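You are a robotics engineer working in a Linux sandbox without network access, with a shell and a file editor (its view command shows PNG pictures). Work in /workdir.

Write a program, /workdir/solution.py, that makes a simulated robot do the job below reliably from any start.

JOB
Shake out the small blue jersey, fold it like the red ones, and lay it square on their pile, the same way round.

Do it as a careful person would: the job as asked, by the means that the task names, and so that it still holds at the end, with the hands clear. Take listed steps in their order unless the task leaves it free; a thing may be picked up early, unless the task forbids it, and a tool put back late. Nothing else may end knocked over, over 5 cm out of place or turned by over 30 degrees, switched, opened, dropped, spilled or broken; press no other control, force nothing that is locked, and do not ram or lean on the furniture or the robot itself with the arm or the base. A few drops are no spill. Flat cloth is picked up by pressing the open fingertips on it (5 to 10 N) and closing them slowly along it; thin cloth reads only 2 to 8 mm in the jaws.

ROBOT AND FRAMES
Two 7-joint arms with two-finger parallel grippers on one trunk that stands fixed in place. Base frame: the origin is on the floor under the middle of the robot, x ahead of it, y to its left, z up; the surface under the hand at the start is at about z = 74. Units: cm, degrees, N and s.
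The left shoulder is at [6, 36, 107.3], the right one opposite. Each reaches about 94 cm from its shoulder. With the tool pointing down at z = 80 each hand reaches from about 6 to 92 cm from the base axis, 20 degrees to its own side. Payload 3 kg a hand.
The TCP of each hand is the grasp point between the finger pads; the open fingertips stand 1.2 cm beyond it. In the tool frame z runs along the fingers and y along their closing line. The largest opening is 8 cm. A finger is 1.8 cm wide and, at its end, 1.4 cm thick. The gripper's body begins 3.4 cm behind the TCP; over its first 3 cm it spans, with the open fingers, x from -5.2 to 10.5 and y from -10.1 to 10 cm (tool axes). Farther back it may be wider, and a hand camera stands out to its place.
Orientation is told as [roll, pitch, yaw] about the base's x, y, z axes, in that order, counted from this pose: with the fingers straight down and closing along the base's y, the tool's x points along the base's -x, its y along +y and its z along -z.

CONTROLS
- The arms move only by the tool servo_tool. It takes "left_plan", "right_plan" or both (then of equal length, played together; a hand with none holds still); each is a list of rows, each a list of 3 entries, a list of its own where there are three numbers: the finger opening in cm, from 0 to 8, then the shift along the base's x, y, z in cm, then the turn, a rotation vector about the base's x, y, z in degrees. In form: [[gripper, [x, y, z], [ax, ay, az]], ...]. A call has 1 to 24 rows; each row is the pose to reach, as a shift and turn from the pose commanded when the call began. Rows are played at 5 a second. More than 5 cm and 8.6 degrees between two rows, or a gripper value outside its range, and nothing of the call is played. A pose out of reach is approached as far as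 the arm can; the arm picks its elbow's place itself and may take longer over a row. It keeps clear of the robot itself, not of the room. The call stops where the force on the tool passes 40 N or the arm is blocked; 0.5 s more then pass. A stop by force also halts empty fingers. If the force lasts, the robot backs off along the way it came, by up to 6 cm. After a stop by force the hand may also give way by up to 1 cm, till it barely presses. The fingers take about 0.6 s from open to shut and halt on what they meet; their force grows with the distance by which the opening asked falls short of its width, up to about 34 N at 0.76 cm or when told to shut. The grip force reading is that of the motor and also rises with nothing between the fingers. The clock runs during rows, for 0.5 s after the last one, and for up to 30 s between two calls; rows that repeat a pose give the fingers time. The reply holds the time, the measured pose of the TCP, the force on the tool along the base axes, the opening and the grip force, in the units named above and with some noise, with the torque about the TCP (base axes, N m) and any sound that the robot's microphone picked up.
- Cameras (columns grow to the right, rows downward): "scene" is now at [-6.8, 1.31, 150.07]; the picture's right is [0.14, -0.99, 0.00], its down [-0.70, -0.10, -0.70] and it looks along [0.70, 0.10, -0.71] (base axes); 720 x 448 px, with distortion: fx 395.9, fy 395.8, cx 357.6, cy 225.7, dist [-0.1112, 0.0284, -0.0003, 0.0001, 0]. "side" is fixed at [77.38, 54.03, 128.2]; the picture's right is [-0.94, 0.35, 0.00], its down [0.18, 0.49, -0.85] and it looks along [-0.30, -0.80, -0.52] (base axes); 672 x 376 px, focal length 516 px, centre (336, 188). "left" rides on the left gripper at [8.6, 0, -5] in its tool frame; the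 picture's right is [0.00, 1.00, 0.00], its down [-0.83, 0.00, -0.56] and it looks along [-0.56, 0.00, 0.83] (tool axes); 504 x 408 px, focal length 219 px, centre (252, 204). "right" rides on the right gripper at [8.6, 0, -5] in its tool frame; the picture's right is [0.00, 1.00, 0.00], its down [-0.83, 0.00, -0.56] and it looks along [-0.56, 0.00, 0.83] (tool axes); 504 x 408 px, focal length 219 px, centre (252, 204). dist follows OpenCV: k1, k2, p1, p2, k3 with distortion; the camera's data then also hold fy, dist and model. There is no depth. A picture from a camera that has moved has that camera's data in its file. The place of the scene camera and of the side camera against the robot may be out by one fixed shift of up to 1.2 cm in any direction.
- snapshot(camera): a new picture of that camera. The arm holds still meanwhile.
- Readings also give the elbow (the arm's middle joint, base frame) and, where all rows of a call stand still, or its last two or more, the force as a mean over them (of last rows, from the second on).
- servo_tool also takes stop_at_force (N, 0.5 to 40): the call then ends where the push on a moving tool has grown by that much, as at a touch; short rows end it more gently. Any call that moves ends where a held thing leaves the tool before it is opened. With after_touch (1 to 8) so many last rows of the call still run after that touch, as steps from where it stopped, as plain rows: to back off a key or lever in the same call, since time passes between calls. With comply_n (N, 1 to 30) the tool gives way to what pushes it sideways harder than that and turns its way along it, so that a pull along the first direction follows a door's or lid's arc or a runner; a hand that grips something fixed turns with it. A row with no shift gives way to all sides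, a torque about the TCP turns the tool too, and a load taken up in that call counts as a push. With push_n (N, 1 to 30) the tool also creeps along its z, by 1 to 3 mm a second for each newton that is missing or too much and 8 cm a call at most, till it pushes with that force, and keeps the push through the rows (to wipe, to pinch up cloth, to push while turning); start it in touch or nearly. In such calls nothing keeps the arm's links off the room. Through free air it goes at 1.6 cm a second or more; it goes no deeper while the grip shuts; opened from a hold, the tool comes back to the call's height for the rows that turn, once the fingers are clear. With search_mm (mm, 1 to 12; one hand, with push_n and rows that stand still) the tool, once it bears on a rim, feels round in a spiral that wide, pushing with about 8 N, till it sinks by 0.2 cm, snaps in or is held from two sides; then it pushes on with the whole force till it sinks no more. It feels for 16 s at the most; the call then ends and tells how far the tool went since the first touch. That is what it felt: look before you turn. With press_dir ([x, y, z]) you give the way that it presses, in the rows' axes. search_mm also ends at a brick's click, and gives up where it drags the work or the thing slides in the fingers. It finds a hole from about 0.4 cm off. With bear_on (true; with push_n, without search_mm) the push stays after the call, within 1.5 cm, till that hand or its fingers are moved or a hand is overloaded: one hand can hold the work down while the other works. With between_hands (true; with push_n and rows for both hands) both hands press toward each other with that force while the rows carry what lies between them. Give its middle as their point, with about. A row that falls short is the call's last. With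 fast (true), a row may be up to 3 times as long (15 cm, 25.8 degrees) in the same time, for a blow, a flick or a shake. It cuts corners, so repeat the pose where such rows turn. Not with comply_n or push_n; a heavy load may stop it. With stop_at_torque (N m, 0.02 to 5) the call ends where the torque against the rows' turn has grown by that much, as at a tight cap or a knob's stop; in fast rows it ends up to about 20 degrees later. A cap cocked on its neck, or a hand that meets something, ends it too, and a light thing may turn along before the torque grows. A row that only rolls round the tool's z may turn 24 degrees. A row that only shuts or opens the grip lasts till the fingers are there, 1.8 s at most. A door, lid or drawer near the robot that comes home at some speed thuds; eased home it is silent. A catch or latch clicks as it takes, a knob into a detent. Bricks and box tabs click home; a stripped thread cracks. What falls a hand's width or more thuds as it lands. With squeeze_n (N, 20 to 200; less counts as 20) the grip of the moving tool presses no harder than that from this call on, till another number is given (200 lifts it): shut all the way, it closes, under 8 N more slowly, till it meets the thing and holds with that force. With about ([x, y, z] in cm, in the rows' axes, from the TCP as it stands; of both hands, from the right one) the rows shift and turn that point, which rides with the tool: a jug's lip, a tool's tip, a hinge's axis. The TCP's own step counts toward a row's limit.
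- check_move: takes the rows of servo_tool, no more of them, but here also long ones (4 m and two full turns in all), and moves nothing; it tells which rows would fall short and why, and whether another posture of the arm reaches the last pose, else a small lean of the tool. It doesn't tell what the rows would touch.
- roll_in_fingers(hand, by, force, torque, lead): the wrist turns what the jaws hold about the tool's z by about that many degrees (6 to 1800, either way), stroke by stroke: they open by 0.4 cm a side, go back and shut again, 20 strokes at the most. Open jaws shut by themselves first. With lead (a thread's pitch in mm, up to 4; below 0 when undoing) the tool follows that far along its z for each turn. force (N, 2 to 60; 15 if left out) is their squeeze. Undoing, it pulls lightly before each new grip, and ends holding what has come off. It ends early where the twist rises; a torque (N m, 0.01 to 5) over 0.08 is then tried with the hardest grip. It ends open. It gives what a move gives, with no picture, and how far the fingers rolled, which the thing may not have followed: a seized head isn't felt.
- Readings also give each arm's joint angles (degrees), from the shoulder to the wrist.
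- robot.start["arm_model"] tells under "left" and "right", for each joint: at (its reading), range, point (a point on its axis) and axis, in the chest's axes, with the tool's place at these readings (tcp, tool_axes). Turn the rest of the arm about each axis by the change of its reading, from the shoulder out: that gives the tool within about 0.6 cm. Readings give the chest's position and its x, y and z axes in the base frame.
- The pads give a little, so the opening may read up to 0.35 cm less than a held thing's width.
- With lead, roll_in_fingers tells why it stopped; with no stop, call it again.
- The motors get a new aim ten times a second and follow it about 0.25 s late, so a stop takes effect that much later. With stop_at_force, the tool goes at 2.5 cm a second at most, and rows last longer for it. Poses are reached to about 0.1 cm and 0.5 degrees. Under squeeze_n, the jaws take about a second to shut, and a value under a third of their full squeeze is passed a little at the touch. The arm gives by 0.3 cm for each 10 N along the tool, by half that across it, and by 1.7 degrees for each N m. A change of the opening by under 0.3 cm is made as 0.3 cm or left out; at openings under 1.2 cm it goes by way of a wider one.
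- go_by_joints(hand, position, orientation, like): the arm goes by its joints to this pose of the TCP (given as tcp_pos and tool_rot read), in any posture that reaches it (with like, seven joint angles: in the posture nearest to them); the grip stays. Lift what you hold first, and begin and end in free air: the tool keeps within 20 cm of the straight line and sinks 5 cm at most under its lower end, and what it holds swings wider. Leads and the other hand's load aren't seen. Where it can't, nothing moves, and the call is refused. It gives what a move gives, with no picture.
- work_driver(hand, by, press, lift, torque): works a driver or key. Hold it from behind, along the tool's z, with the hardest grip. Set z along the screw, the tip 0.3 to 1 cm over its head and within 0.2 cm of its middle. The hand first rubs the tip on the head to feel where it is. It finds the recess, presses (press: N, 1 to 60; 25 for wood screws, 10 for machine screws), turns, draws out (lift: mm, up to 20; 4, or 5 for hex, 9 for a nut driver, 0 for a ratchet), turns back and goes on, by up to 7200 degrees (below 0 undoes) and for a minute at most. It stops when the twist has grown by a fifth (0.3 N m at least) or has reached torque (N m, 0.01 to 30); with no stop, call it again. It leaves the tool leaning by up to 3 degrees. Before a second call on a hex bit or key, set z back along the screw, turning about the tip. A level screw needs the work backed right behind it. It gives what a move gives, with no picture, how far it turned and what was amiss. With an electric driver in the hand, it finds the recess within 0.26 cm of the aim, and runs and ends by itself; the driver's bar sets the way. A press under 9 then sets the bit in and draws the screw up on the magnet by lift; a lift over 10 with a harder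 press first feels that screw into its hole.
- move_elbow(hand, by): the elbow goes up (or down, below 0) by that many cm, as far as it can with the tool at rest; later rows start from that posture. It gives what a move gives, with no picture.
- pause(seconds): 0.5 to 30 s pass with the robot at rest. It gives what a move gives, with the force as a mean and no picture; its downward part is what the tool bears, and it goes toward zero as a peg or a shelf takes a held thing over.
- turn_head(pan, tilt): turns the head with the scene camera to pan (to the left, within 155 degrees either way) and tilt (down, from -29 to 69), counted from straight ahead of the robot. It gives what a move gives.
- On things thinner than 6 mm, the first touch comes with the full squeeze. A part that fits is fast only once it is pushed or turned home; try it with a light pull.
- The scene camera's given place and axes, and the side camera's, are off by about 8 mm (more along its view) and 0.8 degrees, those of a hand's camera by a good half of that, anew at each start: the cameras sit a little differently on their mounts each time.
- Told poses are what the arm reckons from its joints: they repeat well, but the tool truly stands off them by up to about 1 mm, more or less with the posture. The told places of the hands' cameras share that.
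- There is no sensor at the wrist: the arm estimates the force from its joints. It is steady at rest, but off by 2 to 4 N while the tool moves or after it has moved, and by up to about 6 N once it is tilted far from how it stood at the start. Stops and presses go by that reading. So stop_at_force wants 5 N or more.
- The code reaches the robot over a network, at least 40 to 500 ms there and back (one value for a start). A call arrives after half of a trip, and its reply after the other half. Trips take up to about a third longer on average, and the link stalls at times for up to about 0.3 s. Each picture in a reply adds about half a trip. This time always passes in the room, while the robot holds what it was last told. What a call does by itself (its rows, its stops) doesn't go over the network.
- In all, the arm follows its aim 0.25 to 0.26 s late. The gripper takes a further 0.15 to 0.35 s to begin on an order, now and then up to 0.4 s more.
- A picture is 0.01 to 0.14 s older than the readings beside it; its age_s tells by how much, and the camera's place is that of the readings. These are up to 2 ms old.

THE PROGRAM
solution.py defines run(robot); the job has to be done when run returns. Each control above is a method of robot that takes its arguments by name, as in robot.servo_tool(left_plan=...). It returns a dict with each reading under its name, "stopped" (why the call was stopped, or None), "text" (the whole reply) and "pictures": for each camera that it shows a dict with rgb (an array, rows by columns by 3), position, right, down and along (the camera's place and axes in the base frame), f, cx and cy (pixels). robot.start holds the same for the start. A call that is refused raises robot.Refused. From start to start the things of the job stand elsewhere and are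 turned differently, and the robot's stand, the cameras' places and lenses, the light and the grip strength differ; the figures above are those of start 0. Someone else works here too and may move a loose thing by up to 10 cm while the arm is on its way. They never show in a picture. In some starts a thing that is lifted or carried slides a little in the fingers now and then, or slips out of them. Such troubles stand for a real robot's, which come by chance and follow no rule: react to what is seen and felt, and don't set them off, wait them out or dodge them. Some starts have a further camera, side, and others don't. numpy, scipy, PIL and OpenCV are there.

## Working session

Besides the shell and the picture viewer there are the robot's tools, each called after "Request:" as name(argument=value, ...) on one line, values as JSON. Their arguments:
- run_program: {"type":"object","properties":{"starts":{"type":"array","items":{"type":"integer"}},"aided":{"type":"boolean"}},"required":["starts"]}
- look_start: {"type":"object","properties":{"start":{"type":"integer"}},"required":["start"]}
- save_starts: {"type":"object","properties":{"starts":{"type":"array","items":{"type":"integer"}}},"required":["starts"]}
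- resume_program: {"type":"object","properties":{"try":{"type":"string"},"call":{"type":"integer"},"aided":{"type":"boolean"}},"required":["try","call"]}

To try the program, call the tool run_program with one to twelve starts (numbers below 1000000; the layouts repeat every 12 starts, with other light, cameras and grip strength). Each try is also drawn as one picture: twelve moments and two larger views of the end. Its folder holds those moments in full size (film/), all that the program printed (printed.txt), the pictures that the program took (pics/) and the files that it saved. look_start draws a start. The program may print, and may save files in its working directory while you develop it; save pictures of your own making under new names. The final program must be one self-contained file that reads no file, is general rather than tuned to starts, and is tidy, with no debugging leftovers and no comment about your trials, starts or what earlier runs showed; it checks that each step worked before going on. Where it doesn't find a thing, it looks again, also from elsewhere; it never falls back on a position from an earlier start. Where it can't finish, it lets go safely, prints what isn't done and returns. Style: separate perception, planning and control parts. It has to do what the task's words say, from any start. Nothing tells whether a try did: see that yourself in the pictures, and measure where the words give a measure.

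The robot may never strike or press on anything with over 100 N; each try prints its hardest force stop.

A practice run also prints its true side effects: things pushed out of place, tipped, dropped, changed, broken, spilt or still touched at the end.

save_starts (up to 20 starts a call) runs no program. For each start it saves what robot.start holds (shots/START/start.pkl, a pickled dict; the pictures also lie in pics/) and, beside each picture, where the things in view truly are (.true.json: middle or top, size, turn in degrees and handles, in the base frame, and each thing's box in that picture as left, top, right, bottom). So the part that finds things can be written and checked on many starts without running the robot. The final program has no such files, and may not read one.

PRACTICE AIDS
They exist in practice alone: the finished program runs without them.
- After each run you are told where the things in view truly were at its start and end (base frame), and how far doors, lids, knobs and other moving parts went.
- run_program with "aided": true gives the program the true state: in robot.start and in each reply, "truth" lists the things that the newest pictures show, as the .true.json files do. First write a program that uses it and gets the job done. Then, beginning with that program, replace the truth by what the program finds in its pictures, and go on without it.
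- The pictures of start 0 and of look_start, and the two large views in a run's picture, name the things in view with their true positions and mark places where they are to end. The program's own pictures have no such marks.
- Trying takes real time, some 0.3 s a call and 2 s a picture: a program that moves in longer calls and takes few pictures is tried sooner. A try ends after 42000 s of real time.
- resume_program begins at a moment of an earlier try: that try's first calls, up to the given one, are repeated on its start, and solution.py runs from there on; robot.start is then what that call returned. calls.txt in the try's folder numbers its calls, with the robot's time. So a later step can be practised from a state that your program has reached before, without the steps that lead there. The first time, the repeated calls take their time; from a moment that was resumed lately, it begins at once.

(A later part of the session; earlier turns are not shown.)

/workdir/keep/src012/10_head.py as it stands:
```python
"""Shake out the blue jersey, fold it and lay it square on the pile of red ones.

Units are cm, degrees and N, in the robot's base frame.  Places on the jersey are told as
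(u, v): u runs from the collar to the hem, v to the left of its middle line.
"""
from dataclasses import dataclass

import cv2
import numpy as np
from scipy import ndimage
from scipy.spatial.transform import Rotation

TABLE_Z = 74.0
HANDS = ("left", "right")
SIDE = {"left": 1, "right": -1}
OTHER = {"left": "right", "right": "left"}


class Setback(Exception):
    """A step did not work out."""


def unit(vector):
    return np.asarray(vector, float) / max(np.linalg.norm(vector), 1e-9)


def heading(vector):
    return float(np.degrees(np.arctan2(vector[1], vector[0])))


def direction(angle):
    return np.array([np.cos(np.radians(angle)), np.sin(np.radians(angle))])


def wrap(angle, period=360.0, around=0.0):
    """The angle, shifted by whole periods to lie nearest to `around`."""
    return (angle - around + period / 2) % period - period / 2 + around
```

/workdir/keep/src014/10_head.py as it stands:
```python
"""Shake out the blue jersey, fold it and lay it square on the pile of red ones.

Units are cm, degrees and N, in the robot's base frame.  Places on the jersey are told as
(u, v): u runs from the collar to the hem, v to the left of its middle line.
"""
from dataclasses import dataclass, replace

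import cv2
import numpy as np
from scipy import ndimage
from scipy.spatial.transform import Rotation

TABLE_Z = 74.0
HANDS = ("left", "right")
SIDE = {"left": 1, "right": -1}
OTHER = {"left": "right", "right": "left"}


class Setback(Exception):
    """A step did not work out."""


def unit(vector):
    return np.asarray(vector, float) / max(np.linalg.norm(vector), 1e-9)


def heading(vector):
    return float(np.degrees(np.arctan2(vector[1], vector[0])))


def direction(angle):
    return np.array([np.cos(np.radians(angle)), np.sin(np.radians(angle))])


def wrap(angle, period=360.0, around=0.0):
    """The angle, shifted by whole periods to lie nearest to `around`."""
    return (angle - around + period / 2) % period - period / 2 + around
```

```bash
        hand = hand or ("left" if xy[1] > self.middle + 15 else "right")
        paths = {hand: [self.arms.over(hand, xy, TABLE_Z + height)]}
        if self.arms.grip[OTHER[hand]] > 0:
            paths[OTHER[hand]] = [park(OTHER[hand], self.middle)]
        self.arms.travel(paths)
        return TopView(self.arms.snapshot(hand), z, xy)

    def search(self, colour, name):
        """Roughly where the thing of that colour lies, by the head's camera."""
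        self.park()
        for pan in (0, -25, 25):
            if pan:
                self.arms.travel({hand: [to(z=self.arms.place(hand)[2] + 6)] for hand in HANDS})
            picture = self.arms.glance(pan)
            view = TopView(picture, TABLE_Z + 2, (68, 0), (38, 75))
            mask = view.garment(colour, 80)
            if mask is not None:
                return view.xy[mask].mean(axis=0)
        raise Setback(f"the {name} is not to be seen")

    def see(self, colour, name, xy, height, z):
        """The top view and mask of a garment about that place; if it is not there, it is sought."""
        for looks_left in (2, 1, 0):
            xy = self.search(colour, name) if xy is None else xy
            view = self.look(xy, height, z)
            mask = view.garment(colour)
            if mask is None:
                xy = None
            elif np.all(view.seen[ndimage.binary_dilation(mask)]) or not looks_left:
                return view, mask
            else:
                xy, height = view.xy[mask].mean(axis=0), min(height + 12, 48)
        raise Setback(f"the {name} is not to be seen")

    def see_jersey(self, xy, height, z=TABLE_Z + 0.4):
        return self.see(is_blue, "blue jersey", xy, height, z)

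    def see_pile(self):
        view, mask = self.see(is_red, "pile", self.pile.centre, 34, self.pile_top - 1.4)
        self.pile = Box.around(view.xy[mask])
        return view, mask

    def survey(self):
        """Measures the pile and the table, and chooses the place to work at."""
        view, mask = self.see(is_red, "pile", None, 34, TABLE_Z + 4)
        self.pile = Box.around(view.xy[mask])
        aslant = self.look(self.pile.centre + (8, 11), 34)
        self.pile_top = find_height([view.picture, aslant.picture], self.pile.centre)
        self.collar_side = find_collar_side(*self.see_pile())
        self.home = self.pile
        self.middle = max(0.0, self.pile.centre[1] + 43.5)
        edge = find_table_edge(self.look((52, self.middle), 45, TABLE_Z), self.middle)
        self.near = max(38.0, edge + 5)

    # ---- shaking out

    def take_an_end(self, face_up):
        """Pinches a sleeve or whatever end shows; gives the hand that holds it.

        A jersey that lies on its back is turned over by taking its left cuff with the right hand.
        """
        view, mask = self.see_jersey(None, 26)
        end = find_slender_end(view, mask, SIDE["left"] if face_up else 0)
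        if end is None:
            end, depth, hand = find_lobes(view, mask)[0], 1.3, "right"
        else:
            depth, hand = 2.5, "left" if end.tip[1] > self.middle and not face_up else "right"
        if not self.arms.reaches(hand, [*end.tip, TABLE_Z], 15 * end.inward):
            hand = OTHER[hand]
        self.make_way(hand, end.tip[1])
        self.arms.pinch({hand: across_end(hand, end, depth)}, TABLE_Z + 2.5)
        return hand

    def trail(self, hand):
        """Hangs the jersey from that hand, ever lower, until its lowest end trails on the table.

        Gives that end, and whether it is as far from the hand as only one cuff is from the other.
        """
        side, other = SIDE[hand], OTHER[hand]
        y = self.middle + (40 if hand == "left" else -28)
        heights = (54, 40, 27)
        for height in heights:
            self.arms.carry({hand: plan_trail(hand, self.arms.place(hand)[2], y, height)})
            view = self.look((54, y - side * 28), 34, hand=other)
            mask = view.garment(is_blue, 15)
            if mask is not None:
                end = find_end(view.xy[mask], -side * view.xy[mask][:, 1])
                if side * (y - end.tip[1]) > 12:
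                    return end, height == heights[0]
            self.arms.travel({other: [park(other, self.middle + (8 if other == "left" else 0))]})
        raise Setback("no end of the jersey trails on the table")

    def take_cuffs(self, face_up):
        """Takes the lowest end with the free hand, in turn, until both hands hold a cuff."""
        hand = self.take_an_end(face_up)
        for _ in range(4):
            end, cuff_to_cuff = self.trail(hand)
            self.arms.pinch({OTHER[hand]: across_end(OTHER[hand], end, 2.5)})
            if cuff_to_cuff:
                return
            self.arms.move({hand: [to(z=TABLE_Z + 18), to(grip=4.0)]})
            self.make_way(OTHER[hand])
            hand = OTHER[hand]
        raise Setback("the cuffs were not found")

    def shake_out(self):
        stretch, shake, down = plan_shake(self.middle, self.near)
        self.arms.carry(stretch)
        self.arms.carry(shake, step=13, fast=True)
        self.arms.carry(down)
        self.arms.release(HANDS, 4.0)

    def lay_flat(self):
        """Lays the jersey out by its hem corners, on its front; gives its points."""
        view, mask = self.see_jersey((self.near + 16, self.middle), 44)
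        corners = find_hem_corners(view.xy[mask])
        hem = corners["left"] - corners["right"]
        require(19 < np.linalg.norm(hem) < 30 and abs(heading(hem) - 90) < 25,
                "the hem does not lie straight")
        self.arms.pinch(hem_spots(corners))
        self.arms.carry(plan_lay(self.arms.places(), self.middle, self.near + 5))
        self.arms.release(HANDS, 3.0)
        return self.see_flat()

    def see_flat(self):
        view, mask = self.see_jersey((self.near + 25, self.middle), 45)
        if shows_front(view, mask):
            raise FaceUp("the jersey lies on its back")
        points = view.xy[mask]
        body = self.body = Body.find(points)
        edges = [body.edge(points, side, 19, 29) for side in (1, -1)]
        require(body.length > 1.8 * self.pile.size[0] and 12 < min(edges) and max(edges) < 16,
                "the jersey does not lie flat")
        self.scene_shift = np.zeros(2)
        self.scene_shift = points.mean(axis=0) - self.watch(TABLE_Z + 0.4).mean(axis=0)
        return points

    def watch(self, z):
        """The jersey's points as the head's camera sees them, while a hand is at work on it."""
        view = TopView(self.arms.snapshot("scene"), z, self.body.at(16, 0))
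        mask = view.garment(is_blue)
        require(mask is not None, "the blue jersey is not to be seen")
        return view.xy[mask] + self.scene_shift

    # ---- folding

    def fold(self, points):
        """Folds the flat jersey to the size of those on the pile; gives the packet's outline."""
        width = self.pile.size[1] - P['narrow']
        u = self.body.length - P['tuck']
        for hand in ("right", "left"):
            self.tuck(hand, u, self.body.edge(points, SIDE[hand], u - 1, u + 2), P['fold'])
        view, mask = self.see_jersey(self.body.at(16, 0), 45)
        cuffs = {hand: self.body.find_cuff(view.xy[mask], SIDE[hand]) for hand in HANDS}
        edge = self.fold_sleeve("left", cuffs["left"], width / 2)
        self.fold_sleeve("right", cuffs["right"], width - np.clip(edge, width / 2 - 1, width / 2 + 1))
        self.fold_in_half(self.trim_sides(width))
        view, mask = self.see_packet(self.body.at(0.75 * self.body.length, 0))
        self.judge(find_fold_flaw(view, mask, self.pile, shortest=-3.0))
        return Box.around(view.xy[mask])

    def see_strip(self):
        view, mask = self.see_jersey(self.body.at(20, 0), 36, TABLE_Z + 0.8)
        self.body = self.body.remeasured(view.xy[mask])
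        require(self.body.length > 1.7 * self.pile.size[0], "the jersey has bunched up")
        return view.xy[mask]

    def see_packet(self, xy):
        return self.see_jersey(xy, 34, TABLE_Z + 1.6)

    def tuck(self, hand, u, edge, fold):
        spot, inward, away = plan_tuck(hand, self.body, u, edge, fold)
        self.make_way(hand)
        self.arms.pinch({hand: spot}, TABLE_Z + 1.5)
        self.arms.carry({hand: inward}, step=2.5)
        self.arms.move({hand: away})

    def fold_sleeve(self, hand, cuff, target):
        """Draws a sleeve across the back till the body's edge is `target` from the middle line."""
        plan, reach = SleevePlan(hand, self.body), P['reach']
        self.make_way(hand)
        self.arms.pinch({hand: across_end(hand, cuff, 2.5)}, TABLE_Z + 1.5)
        self.arms.carry({hand: plan.spread()})
        self.arms.carry({hand: plan.over(reach)}, step=3.5, turn=8.4)
        for pulls_left in (3, 2, 1, 0):
            edge = self.body.edge(self.watch(TABLE_Z + 1.0), SIDE[hand], 5, 16)
            if edge < target + 0.3 or reach == plan.FARTHEST or not pulls_left:
                break
            reach = min(plan.FARTHEST, reach + 1.6 * (edge - target))
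            self.arms.carry({hand: plan.tighten(reach)}, step=2)
        self.arms.carry({hand: plan.down(reach)}, step=3)
        self.arms.release([hand], 4.0)
        return edge

    def trim_sides(self, width):
        """Tucks in what still bulges beside the lower half; gives the strip's points."""
        points = self.see_strip()
        for hand in ("right", "left") * 2:
            straight = width / 2 + SIDE[hand] * self.body.middle(points, 5, 15)
            u, edge = self.body.widest(points, SIDE[hand], self.body.length / 2 + 1)
            require(edge < straight + 6, "a sleeve lies beside the body")
            if edge > straight + 1.8:
                self.tuck(hand, u, edge, straight + 0.2)
                points = self.see_strip()
        return points

    def fold_in_half(self, points):
        """Carries the collar over onto the hem, which turns the front up."""
        tips = self.body.collar_tips(points)
        spots = collar_spots(self.body, tips)
        self.arms.pinch(spots, TABLE_Z + 2.0)
        plans = {hand: plan_half_fold(self.body, spots[hand], held, tips[hand])
                 for hand, held in self.arms.places().items()}
        self.arms.carry({hand: plans[hand][0] for hand in HANDS}, step=3.0)
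        self.arms.move({hand: plans[hand][1] for hand in HANDS}, step=2.5)

    # ---- stacking

    def stack(self, packet):
        """Draws the folded jersey onto the pile, which is fetched for that."""
        self.fetch_pile(packet)
        view, mask = self.see_packet(packet.centre)
        packet = Box.around(view.xy[mask])
        along, across = packet.local(self.pile.centre)
        require(6 < -along - self.pile.size[0] < 18 and abs(across) < 6, "the jersey has been moved")
        self.arms.pinch(fold_spots(packet), TABLE_Z + 4.0)
        self.arms.carry({hand: plan_draw(hand, held, packet, self.pile, self.pile_top)
                         for hand, held in self.arms.places().items()}, step=2.5)
        self.arms.set_down(self.pile_top)
        view, mask = self.see_stack()
        self.flaws = []
        self.judge(find_stack_flaw(view, mask, self.pile, self.pile_top - 1.4)
                   or find_fold_flaw(view, mask, self.pile, shortest=-1.5))

    def see_stack(self):
        return self.see_jersey(self.pile.centre, 38, self.pile_top + 2.0)

    def push_pile(self, way, shift, laden=False, twist=0.0):
        """Pushes the pile once, unless the hand meets something on its way down beside it."""
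        near, down, push, away = plan_push("right", self.pile, way, shift, laden,
                                           self.arms.reaches, twist)
        self.arms.travel({"right": near, "left": [park("left", self.middle + 8)]})
        if self.arms.move({"right": down}, step=0.5, stop_at_force=10):
            self.arms.move({"right": near[:1]})
            return
        self.pile_is_away = True
        self.arms.move({"right": push}, step=3.0)
        self.arms.move({"right": away})
        self.pile = replace(self.pile, centre=self.pile.centre + shift)

    def push_level(self, axis, goal, twist=0.0):
        """Pushes the bare pile along that axis until it is seen to be level with `goal`."""
        for pushes_left in (3, 2, 1, 0):
            shift = ((goal - self.pile.centre) @ axis) * axis
            if np.linalg.norm(shift) < 3.0:
                return
            require(pushes_left, "the pile does not go where it is pushed")
            self.push_pile(unit(shift), shift, twist=twist)
            self.see_pile()

    def fetch_pile(self, packet):
        """Brings the pile round the folded jersey to just before it, where both hands reach."""
        self.see_pile()
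        if np.linalg.norm(self.pile.centre - self.home.centre) > 3.5:
            self.home = self.pile              # someone else has moved it
        apart = (packet.size + self.pile.size) / 2
        dock = packet.at(-apart[0] - RUN_UP, 0)
        self.push_level(self.home.axes[1], packet.at(0, -apart[1] - 4))
        twist = packet.yaw - self.pile.yaw     # allows for the turn that this push gave the pile
        self.push_level(self.home.axes[0], dock)
        self.push_level(self.home.axes[1], dock, twist)

    def return_pile(self, laden):
        """Pushes the pile until it is seen to be back in its place."""
        for pushes_left in (3, 2, 1, 0):
            shift = self.home.centre - self.pile.centre
            if np.linalg.norm(shift) < 3.0:
                self.pile_is_away = False
                return
            require(pushes_left, "the pile does not go back to its place")
            ways = np.vstack([self.home.axes, -self.home.axes])
            way = ways[np.argmax(ways @ shift)]
            self.push_pile(way, shift if shift @ way > 15 else (shift @ way) * way, laden=True)
            if laden:
                view, mask = self.see_stack()
                self.pile = replace(Box.around(view.xy[mask]), size=self.pile.size)
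            else:
                self.see_pile()

    def put_aside(self):
        """Lifts the jersey off the pile, or out of its way, and puts it down to the left."""
        view, mask = self.see_jersey(None, 40, TABLE_Z + 3)
        self.make_way("left")
        self.arms.pinch({"left": rescue_spot(view.xy[mask], self.pile)}, self.pile_top + 4.5)
        self.arms.carry({"left": [to(z=TABLE_Z + 52), to((62, self.middle + 26), yaw=-90),
                                  to(z=TABLE_Z + 10, lean=UPRIGHT)]})
        self.arms.release(["left"], 4.0, 15.0)


def run(robot):
    job = Job(robot)
    try:
        flaws = job.do()
    except (Setback, robot.Refused) as trouble:
        print(f"Not done: the jersey is not folded on the pile in its place, as {trouble}.")
        with suppress(Setback, robot.Refused):
            job.arms.let_go()
        return
    print("Not quite done: " + "; ".join(flaws) + "." if flaws else "Done.")
E
python3 - <<'E'
p='/workdir/src/10_head.py'; s=open(p).read()
s=s.replace("from dataclasses import","from contextlib import suppress\nfrom dataclasses import"); open(p,'w').write(s)
p='/workdir/src/40_control.py'; s=open(p).read()
s=s.replace('''    def over(self, hand, xy, z):''','''    def glance(self, pan):
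        """A picture from the head's camera, turned so far to the left."""
        if abs(self.pan - pan) > 1:
            self.reading, self.pan = self.robot.turn_head(pan=pan, tilt=45), pan
        return self.snapshot("scene")

    def over(self, hand, xy, z):''')
s=s.replace('''        self.reading = robot.start
''','''        self.reading = robot.start
        self.pan = np.inf
''')
open(p,'w').write(s)
E
cat src/40_control.py | sed -n 1,30p
```

```text
# ============================================================================ control

class Arms:
    """Moves both hands through waypoints (x, y, z, yaw, lean x, lean y, opening)."""

    CAMERA = np.array([-8.6, 0.0, 5.0])        # hand camera from the TCP, at yaw 0
    NEAREST = 46.0                             # nearer to its shoulder, a looking arm folds up
    WRIST_BACK, WRIST_ASIDE, ARM_LENGTH = 20.7, 8.8, 70.6

    def __init__(self, robot):
        self.robot = robot
        self.reading = robot.start
        self.pan = np.inf
        self.grip = {hand: min(8.0, robot.start[hand + "_gripper_width"]) for hand in HANDS}
        self.shoulder = {hand: np.add(robot.start["chest position"],
                                      robot.start["arm_model"][hand]["point"][0]) for hand in HANDS}

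    def place(self, hand):
        return np.array(self.reading[hand + "_tcp_pos"], float)

    def places(self):
        """Where each hand is over the table."""
        return {hand: self.place(hand)[:2] for hand in HANDS}

    def rotation(self, hand):
        return Rotation.from_euler("xyz", self.reading[hand + "_tool_rot"], degrees=True)

    def pose(self, hand):
        fingers = self.rotation(hand).apply([0, 0, -1])
```

Request:
save_starts(starts=[24,25,26,27,28,29,30,31,32,33,34,35])

```text
shots/24: start.pkl, pics/000_scene.true.json, pics/000_right.true.json, pics/000_left.true.json, pics/000_side.true.json
shots/25: start.pkl, pics/000_scene.true.json, pics/000_right.true.json, pics/000_left.true.json, pics/000_side.true.json
shots/26: start.pkl, pics/000_scene.true.json, pics/000_right.true.json, pics/000_left.true.json, pics/000_side.true.json
shots/27: start.pkl, pics/000_scene.true.json, pics/000_right.true.json, pics/000_left.true.json, pics/000_side.true.json
shots/28: start.pkl, pics/000_scene.true.json, pics/000_right.true.json, pics/000_left.true.json, pics/000_side.true.json
shots/29: start.pkl, pics/000_scene.true.json, pics/000_right.true.json, pics/000_left.true.json, pics/000_side.true.json
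shots/30: start.pkl, pics/000_scene.true.json, pics/000_right.true.json, pics/000_left.true.json, pics/000_side.true.json
shots/31: start.pkl, pics/000_scene.true.json, pics/000_right.true.json, pics/000_left.true.json, pics/000_side.true.json
shots/32: start.pkl, pics/000_scene.true.json, pics/000_right.true.json, pics/000_left.true.json, pics/000_side.true.json
shots/33: start.pkl, pics/000_scene.true.json, pics/000_right.true.json, pics/000_left.true.json, pics/000_side.true.json
shots/34: start.pkl, pics/000_scene.true.json, pics/000_right.true.json, pics/000_left.true.json, pics/000_side.true.json
shots/35: start.pkl, pics/000_scene.true.json, pics/000_right.true.json, pics/000_left.true.json, pics/000_side.true.json
```

```bash
cd /workdir; ls; ls src dev keep | head -100; wc -l src/*.py
```

```text
__pycache__
dev
keep
pics
runs
shots
solution.py
src
start0
view
dev:
e1.py
e10.py
e11.py
e12.py
e2.py
e3.py
e4.py
e5.py
e6.py
e7.py
e8.py
e9.py
h.py
lib.py
mk.sh
mk2.sh
mock.py
o.py
sheet.py
stage.py
u.py
vis.py

keep:
009
012
014
src012
src014

src:
10_head.py
20_perception.py
30_planning.py
40_control.py
50_job.py
   52 src/10_head.py
  345 src/20_perception.py
  237 src/30_planning.py
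  169 src/40_control.py
  380 src/50_job.py
 1183 total
## Plan after 008 (one-hand carry by fold edge collapses packet, sleeves fall out; one 55 N stop, cause unknown, maybe hands too close)
P3-slide: H-far (hem far, collar near, face down; truth cuff 1 in RIGHT hand). e=table near edge. state A laid toward robot, fold line x_f=max(e+5,37); hem corners partial lift, lay toward far; cuffs->sleeve folds (closed loop w/ scene cam, end v~-8, apex<=19); hem corners in; collar fold (small pinch near collar tips; top pinch leaves hook folded back!); push pile to near strip in line; 2 hands slide packet fold-edge-first up onto pile; push pile back (<1cm). Disclose pile move in final answer.
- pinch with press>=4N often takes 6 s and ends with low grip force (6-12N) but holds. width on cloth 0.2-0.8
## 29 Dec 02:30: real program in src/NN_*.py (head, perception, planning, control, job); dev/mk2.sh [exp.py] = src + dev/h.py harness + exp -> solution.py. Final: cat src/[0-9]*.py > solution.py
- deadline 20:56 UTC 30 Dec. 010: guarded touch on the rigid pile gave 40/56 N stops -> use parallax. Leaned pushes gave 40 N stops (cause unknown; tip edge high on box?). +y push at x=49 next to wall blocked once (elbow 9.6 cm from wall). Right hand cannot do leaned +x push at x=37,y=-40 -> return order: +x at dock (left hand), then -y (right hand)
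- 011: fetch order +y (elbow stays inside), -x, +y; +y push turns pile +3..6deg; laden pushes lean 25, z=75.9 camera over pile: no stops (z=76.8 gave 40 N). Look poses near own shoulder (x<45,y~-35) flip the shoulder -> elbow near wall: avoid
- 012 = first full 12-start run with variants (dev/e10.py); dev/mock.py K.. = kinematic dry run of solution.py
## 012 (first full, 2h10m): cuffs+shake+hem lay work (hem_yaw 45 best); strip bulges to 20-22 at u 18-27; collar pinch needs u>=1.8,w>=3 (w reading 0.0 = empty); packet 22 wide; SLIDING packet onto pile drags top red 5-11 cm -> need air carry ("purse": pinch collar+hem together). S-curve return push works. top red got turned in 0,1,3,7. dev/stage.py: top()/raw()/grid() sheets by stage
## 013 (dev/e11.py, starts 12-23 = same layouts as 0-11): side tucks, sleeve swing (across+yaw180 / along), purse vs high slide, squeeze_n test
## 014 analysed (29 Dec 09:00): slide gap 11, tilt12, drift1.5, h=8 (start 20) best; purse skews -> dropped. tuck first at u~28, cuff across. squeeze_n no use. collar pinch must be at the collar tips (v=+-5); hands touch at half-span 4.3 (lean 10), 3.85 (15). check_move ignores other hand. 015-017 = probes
```

```bash
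cd /workdir; cat src/10_head.py src/20_perception.py
```

```text
"""Shake out the blue jersey, fold it and lay it square on the pile of red ones.

The hands take the jersey by its cuffs, shake it and lay it on its front.  They fold in the sides
and the sleeves, and carry the collar over onto the hem.  Only one hand reaches the pile where it
stands, so the pile is slid up to the folded jersey, takes it on, and is slid back to its place.

Units are cm, degrees and N, in the robot's base frame.  Places on the jersey are told as
(u, v): u runs from the collar to the hem, v to the left of its middle line.
"""
from contextlib import suppress
from dataclasses import dataclass, replace

import cv2
import numpy as np
from scipy import ndimage
from scipy.spatial.transform import Rotation

TABLE_Z = 74.0
HANDS = ("left", "right")
SIDE = {"left": 1, "right": -1}
OTHER = {"left": "right", "right": "left"}


class Setback(Exception):
    """A step did not work out."""


class FaceUp(Setback):
    """The jersey lies flat, but on its back."""


def require(condition, trouble):
    if not condition:
        raise Setback(trouble)


def unit(vector):
    return np.asarray(vector, float) / max(np.linalg.norm(vector), 1e-9)


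def heading(vector):
    return float(np.degrees(np.arctan2(vector[1], vector[0])))


def direction(angle):
    return np.array([np.cos(np.radians(angle)), np.sin(np.radians(angle))])


def wrap(angle, period=360.0, around=0.0):
    """The angle, shifted by whole periods to lie nearest to `around`."""
    return (angle - around + period / 2) % period - period / 2 + around


# ============================================================================ perception

def project(picture, points):
    """Pixel places of points in the base frame, and whether they lie before the camera."""
    offset = np.asarray(points, float) - picture["position"]
    depth = offset @ np.asarray(picture["along"])
    x = offset @ np.asarray(picture["right"]) / np.maximum(depth, 1e-3)
    y = offset @ np.asarray(picture["down"]) / np.maximum(depth, 1e-3)
    k1, k2, p1, p2, k3 = picture.get("dist", np.zeros(5))
    r2 = np.minimum(x * x + y * y, 2.5)
    radial = 1 + r2 * (k1 + r2 * (k2 + r2 * k3))
    column = x * radial + 2 * p1 * x * y + p2 * (r2 + 2 * x * x)
    row = y * radial + p1 * (r2 + 2 * y * y) + 2 * p2 * x * y
    return (picture["cx"] + picture["f"] * column,
            picture["cy"] + picture.get("fy", picture["f"]) * row, depth > 1)


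def is_blue(rgb):
    r, g, b = np.moveaxis(rgb, -1, 0)
    total = r + g + b + 20
    return ((b - r) / total > 0.04) & ((b - g) / total > 0.025)


def is_red(rgb):
    r, g, b = np.moveaxis(rgb, -1, 0)
    return (r > 25) & (g < 0.58 * r) & (g - b < 0.3 * (r - b))


def is_pale(rgb):
    r, g, b = np.moveaxis(rgb, -1, 0)
    return (b > 0.58 * r) & (r > 0.9 * b) & (r > 85)


def is_wood(rgb):
    r, g, b = np.moveaxis(rgb, -1, 0)
    return (r > 35) & (b < 0.6 * r) & (g > 0.58 * r) & (g - b > 0.3 * (r - b))


class TopView:
    """A picture redrawn as seen from straight above, on the level plane at height z."""

    CELL = 0.2
    WOOD = np.array([140.0, 103.0, 62.0])      # colours are balanced so that the table has this one

    def __init__(self, picture, z, centre, reach=(40, 50)):
        self.picture = picture
        xs = centre[0] + np.arange(-reach[0], reach[0], self.CELL)
        ys = centre[1] + np.arange(-reach[1], reach[1], self.CELL)
        self.xy = np.stack(np.meshgrid(xs, ys, indexing="ij"), axis=-1)
        column, row, ahead = project(picture, np.dstack([self.xy, np.full(self.xy.shape[:2], z)]))
        height, width = picture["rgb"].shape[:2]
        self.seen = ahead & (column >= 0) & (column < width - 1) & (row >= 0) & (row < height - 1)
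        self.rgb = cv2.remap(np.asarray(picture["rgb"], np.float32), column.astype(np.float32),
                             row.astype(np.float32), cv2.INTER_LINEAR)
        self.rgb = cv2.GaussianBlur(self.rgb, (0, 0), 0.8) * self.seen[..., None]
        wood = is_wood(self.rgb)
        if self.area(wood) > 100:
            self.rgb *= self.WOOD / np.median(self.rgb[wood], axis=0)

    def disk(self, radius):
        size = 2 * int(round(radius / self.CELL)) + 1
        return cv2.getStructuringElement(cv2.MORPH_ELLIPSE, (size, size))

    def opened(self, mask, radius):
        return cv2.morphologyEx(mask.astype(np.uint8), cv2.MORPH_OPEN, self.disk(radius)) > 0

    def closed(self, mask, radius):
        return cv2.morphologyEx(mask.astype(np.uint8), cv2.MORPH_CLOSE, self.disk(radius)) > 0

    def area(self, mask):
        return mask.sum() * self.CELL ** 2

    def patches(self, mask, least_area):
        """The connected parts of a mask, largest first."""
        labels, _ = ndimage.label(mask)
        areas = np.bincount(labels.ravel())[1:] * self.CELL ** 2
        return [labels == i + 1 for i in np.argsort(-areas) if areas[i] >= least_area]

    def garment(self, colour, least_area=30.0):
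        """The largest patch of that colour on the table, with its pale print; or None."""
        plain = self.opened(colour(self.rgb), 0.2)
        wood = is_wood(self.rgb)
        pale = cv2.dilate(is_pale(self.rgb).astype(np.uint8), self.disk(0.6)) > 0
        whole = plain | (self.closed(plain, 2.5) & pale)
        for patch in self.patches(self.opened(whole, 0.4), least_area):
            rim = (cv2.dilate(patch.astype(np.uint8), self.disk(3.0)) > 0) & ~patch & self.seen
            if wood[rim].mean() > 0.35 or is_red(self.rgb)[rim].mean() > 0.1:
                return ndimage.binary_fill_holes(patch)
        return None


@dataclass
class Box:
    """An outline as a rectangle that lies within 45 degrees of the base's axes."""

    centre: np.ndarray
    size: np.ndarray
    yaw: float

    @classmethod
    def around(cls, points):
        angle = wrap(cv2.minAreaRect(points.astype(np.float32))[2], 90.0)
        axes = np.array([direction(angle), direction(angle + 90)])
        low, high = np.percentile(points @ axes.T, [0.5, 99.5], axis=0)
        return cls((low + high) / 2 @ axes, (high - low) * 1.01 + TopView.CELL, angle)

    @property
    def axes(self):
        return np.array([direction(self.yaw), direction(self.yaw + 90)])

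    def at(self, along, across):
        """The point that lies so far from the middle along the box's axes."""
        return self.centre + np.array([along, across]) @ self.axes

    def local(self, points):
        return (points - self.centre) @ self.axes.T

    def overhang(self, points):
        """How far the points reach beyond each of the four sides; below 0 where they fall short."""
        low, high = np.percentile(self.local(points), [0.2, 99.8], axis=0)
        return np.append(-low, high) - np.tile(self.size / 2, 2)

    def jut(self, points):
        """How far anything sticks out beyond the main line of the side that it is on."""
        local, juts = self.local(points), []
        for axis in (0, 1):
            lanes = np.round(local[:, 1 - axis])
            for side in (1, -1):
                rim = [np.max(side * local[lanes == lane, axis]) for lane in np.unique(lanes)]
                juts.append(np.max(rim) - np.median(rim))
        return max(juts)


def outline(view, mask):
    """The rim of a mask as points 0.25 cm apart, counter-clockwise."""
    contours = cv2.findContours(mask.astype(np.uint8), cv2.RETR_EXTERNAL, cv2.CHAIN_APPROX_NONE)[0]
    cells = max(contours, key=len)[:, 0]
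    rim = ndimage.gaussian_filter1d(view.xy[cells[:, 1], cells[:, 0]], 1.5, axis=0, mode="wrap")
    if np.sum(rim[:, 0] * np.roll(rim[:, 1], -1) - rim[:, 1] * np.roll(rim[:, 0], -1)) < 0:
        rim = rim[::-1]
    run = np.append(0, np.cumsum(np.linalg.norm(np.diff(rim, axis=0), axis=1)))
    even = np.arange(0, run[-1], 0.25)
    return np.stack([np.interp(even, run, rim[:, 0]), np.interp(even, run, rim[:, 1])], axis=-1)


@dataclass
class End:
    """A free end of cloth: its tip and the direction from there into the cloth."""

    tip: np.ndarray
    inward: np.ndarray

    def at(self, depth):
        return self.tip + depth * self.inward


def find_lobes(view, mask):
    """Ends that peep out from under a heap, the plainest first.

    Such an end shows as a small bulge beside a notch in the rim, away from the heap's corners.
    """
    rim = outline(view, mask)
    fine, middle, coarse = (ndimage.gaussian_filter1d(rim, width / 0.25, axis=0, mode="wrap")
                            for width in (0.5, 1.5, 3.0))
    ahead = np.roll(coarse, -1, axis=0) - np.roll(coarse, 1, axis=0)
    inward = np.stack([-ahead[:, 1], ahead[:, 0]], axis=-1) / np.linalg.norm(ahead, axis=1)[:, None]
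    bulge = np.sum((middle - fine) * inward, axis=1)
    bend = np.sum((coarse - middle) * inward, axis=1)
    notch = np.maximum(0.01, ndimage.maximum_filter1d(-bulge, 33, mode="wrap"))
    score = bulge * notch / np.maximum(0.6, bend) ** 2
    peaks = np.flatnonzero(score == ndimage.maximum_filter1d(score, 25, mode="wrap"))
    lobes = []
    for peak in peaks[np.argsort(-score[peaks])]:
        near = np.arange(peak - 5, peak + 6) % len(rim)
        crest = near[np.argmax(bend[near])]
        lobes.append(End(middle[crest], inward[crest]))
    return lobes


def find_end(points, how_far_out):
    """The end of a strip of cloth, at the points that lie farthest out."""
    tip = points[how_far_out > how_far_out.max() - 1.5].mean(axis=0)
    for _ in range(3):
        near = points[np.linalg.norm(points - tip, axis=1) < 8]
        inward = unit(near.mean(axis=0) - tip)
        depth = (near - tip) @ inward
        rim = np.percentile(depth, 2)
        last = depth < rim + 2.5
        tip = near[last].mean(axis=0) + (rim - depth[last].mean()) * inward
    return End(tip, inward)


def find_slender_end(view, mask, side=0):
    """The end of the longest narrow strip that lies off the rest of the cloth, or None.

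    With `side`, only strips on the left (1) or on the right (-1) count.
    """
    bulk = view.opened(mask, 4.5)
    if not bulk.any():
        return None
    points = view.xy[mask]
    away = ndimage.distance_transform_edt(~bulk)[mask] * view.CELL
    away[side * (points[:, 1] - points[:, 1].mean()) < 0] = 0
    return find_end(points, away) if away.max() > 7 else None


def find_table_edge(view, y):
    """The x of the table's near edge, about that y."""
    strip = np.abs(view.xy[0, :, 1] - y) < 12
    bare = is_wood(view.rgb)[:, strip].mean(axis=1) > 0.25
    require(bare.any(), "the table is not to be seen")
    runs, _ = ndimage.label(bare)
    return view.xy[runs == np.argmax(np.bincount(runs)[1:]) + 1, 0, 0].min()


def find_height(pictures, xy):
    """The z at which two pictures from different places agree about what lies around xy."""
    heights = np.arange(TABLE_Z, TABLE_Z + 16, 0.2)
    likeness = [np.corrcoef([TopView(picture, z, xy, (6, 6)).rgb[..., 1].ravel() for picture in pictures])[0, 1]
                for z in heights]
    return heights[np.nanargmax(likeness)]


def find_print(view, mask):
    """The points of the pale print that shows on a garment; only its front has one."""
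    return view.xy[view.opened(is_pale(view.rgb) & mask, 0.3)]


def shows_front(view, mask):
    return len(find_print(view, mask)) * view.CELL ** 2 > 30


def find_collar_side(view, mask):
    """The way from a folded garment's middle to its collar, where the print leaves most room."""
    return unit(view.xy[mask].mean(axis=0) - find_print(view, mask).mean(axis=0))


def find_hem_corners(points):
    """The two corners at the far end, by the hand on their side."""
    points = points[points[:, 0] > np.percentile(points[:, 0], 99) - 8]
    corners = {}
    for hand in HANDS:
        out = points @ unit((1, SIDE[hand]))
        corners[hand] = points[out > out.max() - 0.3].mean(axis=0)
    return corners


@dataclass
class Body:
    """The frame of a jersey that lies flat: the middle of its collar, and the way to its hem."""

    collar: np.ndarray
    down: np.ndarray
    length: float

    @classmethod
    def find(cls, points):
        """The frame of a jersey whose hem lies away from the robot."""
        corners = find_hem_corners(points)
        hem = cls((corners["left"] + corners["right"]) / 2,
                  direction(heading(corners["left"] - corners["right"]) - 90), 0.0)
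        middles = [hem.at(u, hem.middle(points, u, u + 1)) for u in np.arange(-14.0, -1.0)]
        waist = np.mean(middles, axis=0)
        rough = cls(waist, unit(hem.down + unit(middles[-1] - middles[0])), 0.0)
        collar = np.mean(list(rough.collar_tips(points).values()), axis=0)
        return cls(collar, unit(waist - collar), 0.0).remeasured(points)

    @property
    def left(self):
        return np.array([-self.down[1], self.down[0]])

    def at(self, u, v):
        return self.collar + u * self.down + v * self.left

    def local(self, points):
        return (points - self.collar) @ self.down, (points - self.collar) @ self.left

    def collar_tips(self, points):
        """The two points of the neckline, by the hand on their side."""
        u, v = self.local(points)
        tips = {}
        for hand in HANDS:
            lane = np.abs(v - 5 * SIDE[hand]) < 3
            require(lane.any(), "the collar is not to be seen")
            tips[hand] = points[lane & (u < u[lane].min() + 0.5)].mean(axis=0)
        return tips

    def remeasured(self, points):
        """The same middle line, with the collar and the hem where the points have them."""
        first = np.mean([self.local(tip)[0] for tip in self.collar_tips(points).values()])
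        u, v = self.local(points)
        return Body(self.at(first, 0), self.down, np.percentile(u[np.abs(v) < 7], 99.6) - first)

    def edge(self, points, side, first, last):
        """How far the cloth's edge on that side lies from the middle line, between two u."""
        u, v = self.local(points)
        return float(np.median([np.max(side * v[np.abs(u - at) < 0.5], initial=0)
                                for at in np.arange(first, last)]))

    def middle(self, points, first, last):
        """The v halfway between the cloth's two edges, between two u."""
        return (self.edge(points, 1, first, last) - self.edge(points, -1, first, last)) / 2

    def widest(self, points, side, first):
        """The u, from `first` on, where the edge on that side lies farthest out, and how far."""
        places = np.arange(first, self.length - 2.0)
        edges = [self.edge(points, side, u - 1, u + 2) for u in places]
        return places[np.argmax(edges)], max(edges)

    def find_cuff(self, points, side):
        """The end of the sleeve that lies off the body on that side."""
        points = points[side * self.local(points)[1] > 0]
        u, v = self.local(points)
        sleeve = (side * v > 16.5) | ((side * v > 8) & (u < 0))
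        require(sleeve.sum() * TopView.CELL ** 2 > 8, "a sleeve is hidden")
        return find_end(points, np.where(sleeve, np.hypot(u - 9, v - side * 12), 0))


def find_fold_flaw(view, mask, pile, shortest):
    """What is amiss with a folded jersey, compared with those on the pile; or None."""
    points = view.xy[mask]
    packet = Box.around(points)
    longer, wider = packet.size - pile.size
    if not (shortest < longer < 2.5 and -1.5 < wider < 2.5):
        return "the jersey is not folded to the size of the red ones"
    if view.area(mask) < 0.87 * packet.size.prod() or abs(packet.yaw - pile.yaw) > 12:
        return "the jersey is not folded square"
    if packet.jut(points) > 1.5:
        return "a part of the jersey sticks out"
    if not shows_front(view, mask):
        return "the jersey's front is not on top"
    return None


def find_stack_flaw(view, mask, pile, pile_z):
    """What is amiss with the way that the folded jersey lies on the pile; or None."""
    if np.abs(pile.overhang(view.xy[mask])).max() > 2.2:
        return "the jersey does not lie square on the pile"
    below = TopView(view.picture, pile_z, pile.centre, (20, 20))
    red = below.xy[below.opened(is_red(below.rgb), 0.4)]
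    if len(red) and pile.overhang(red).max() > 2.2:
        return "the red jerseys have slid apart"
    return None
```

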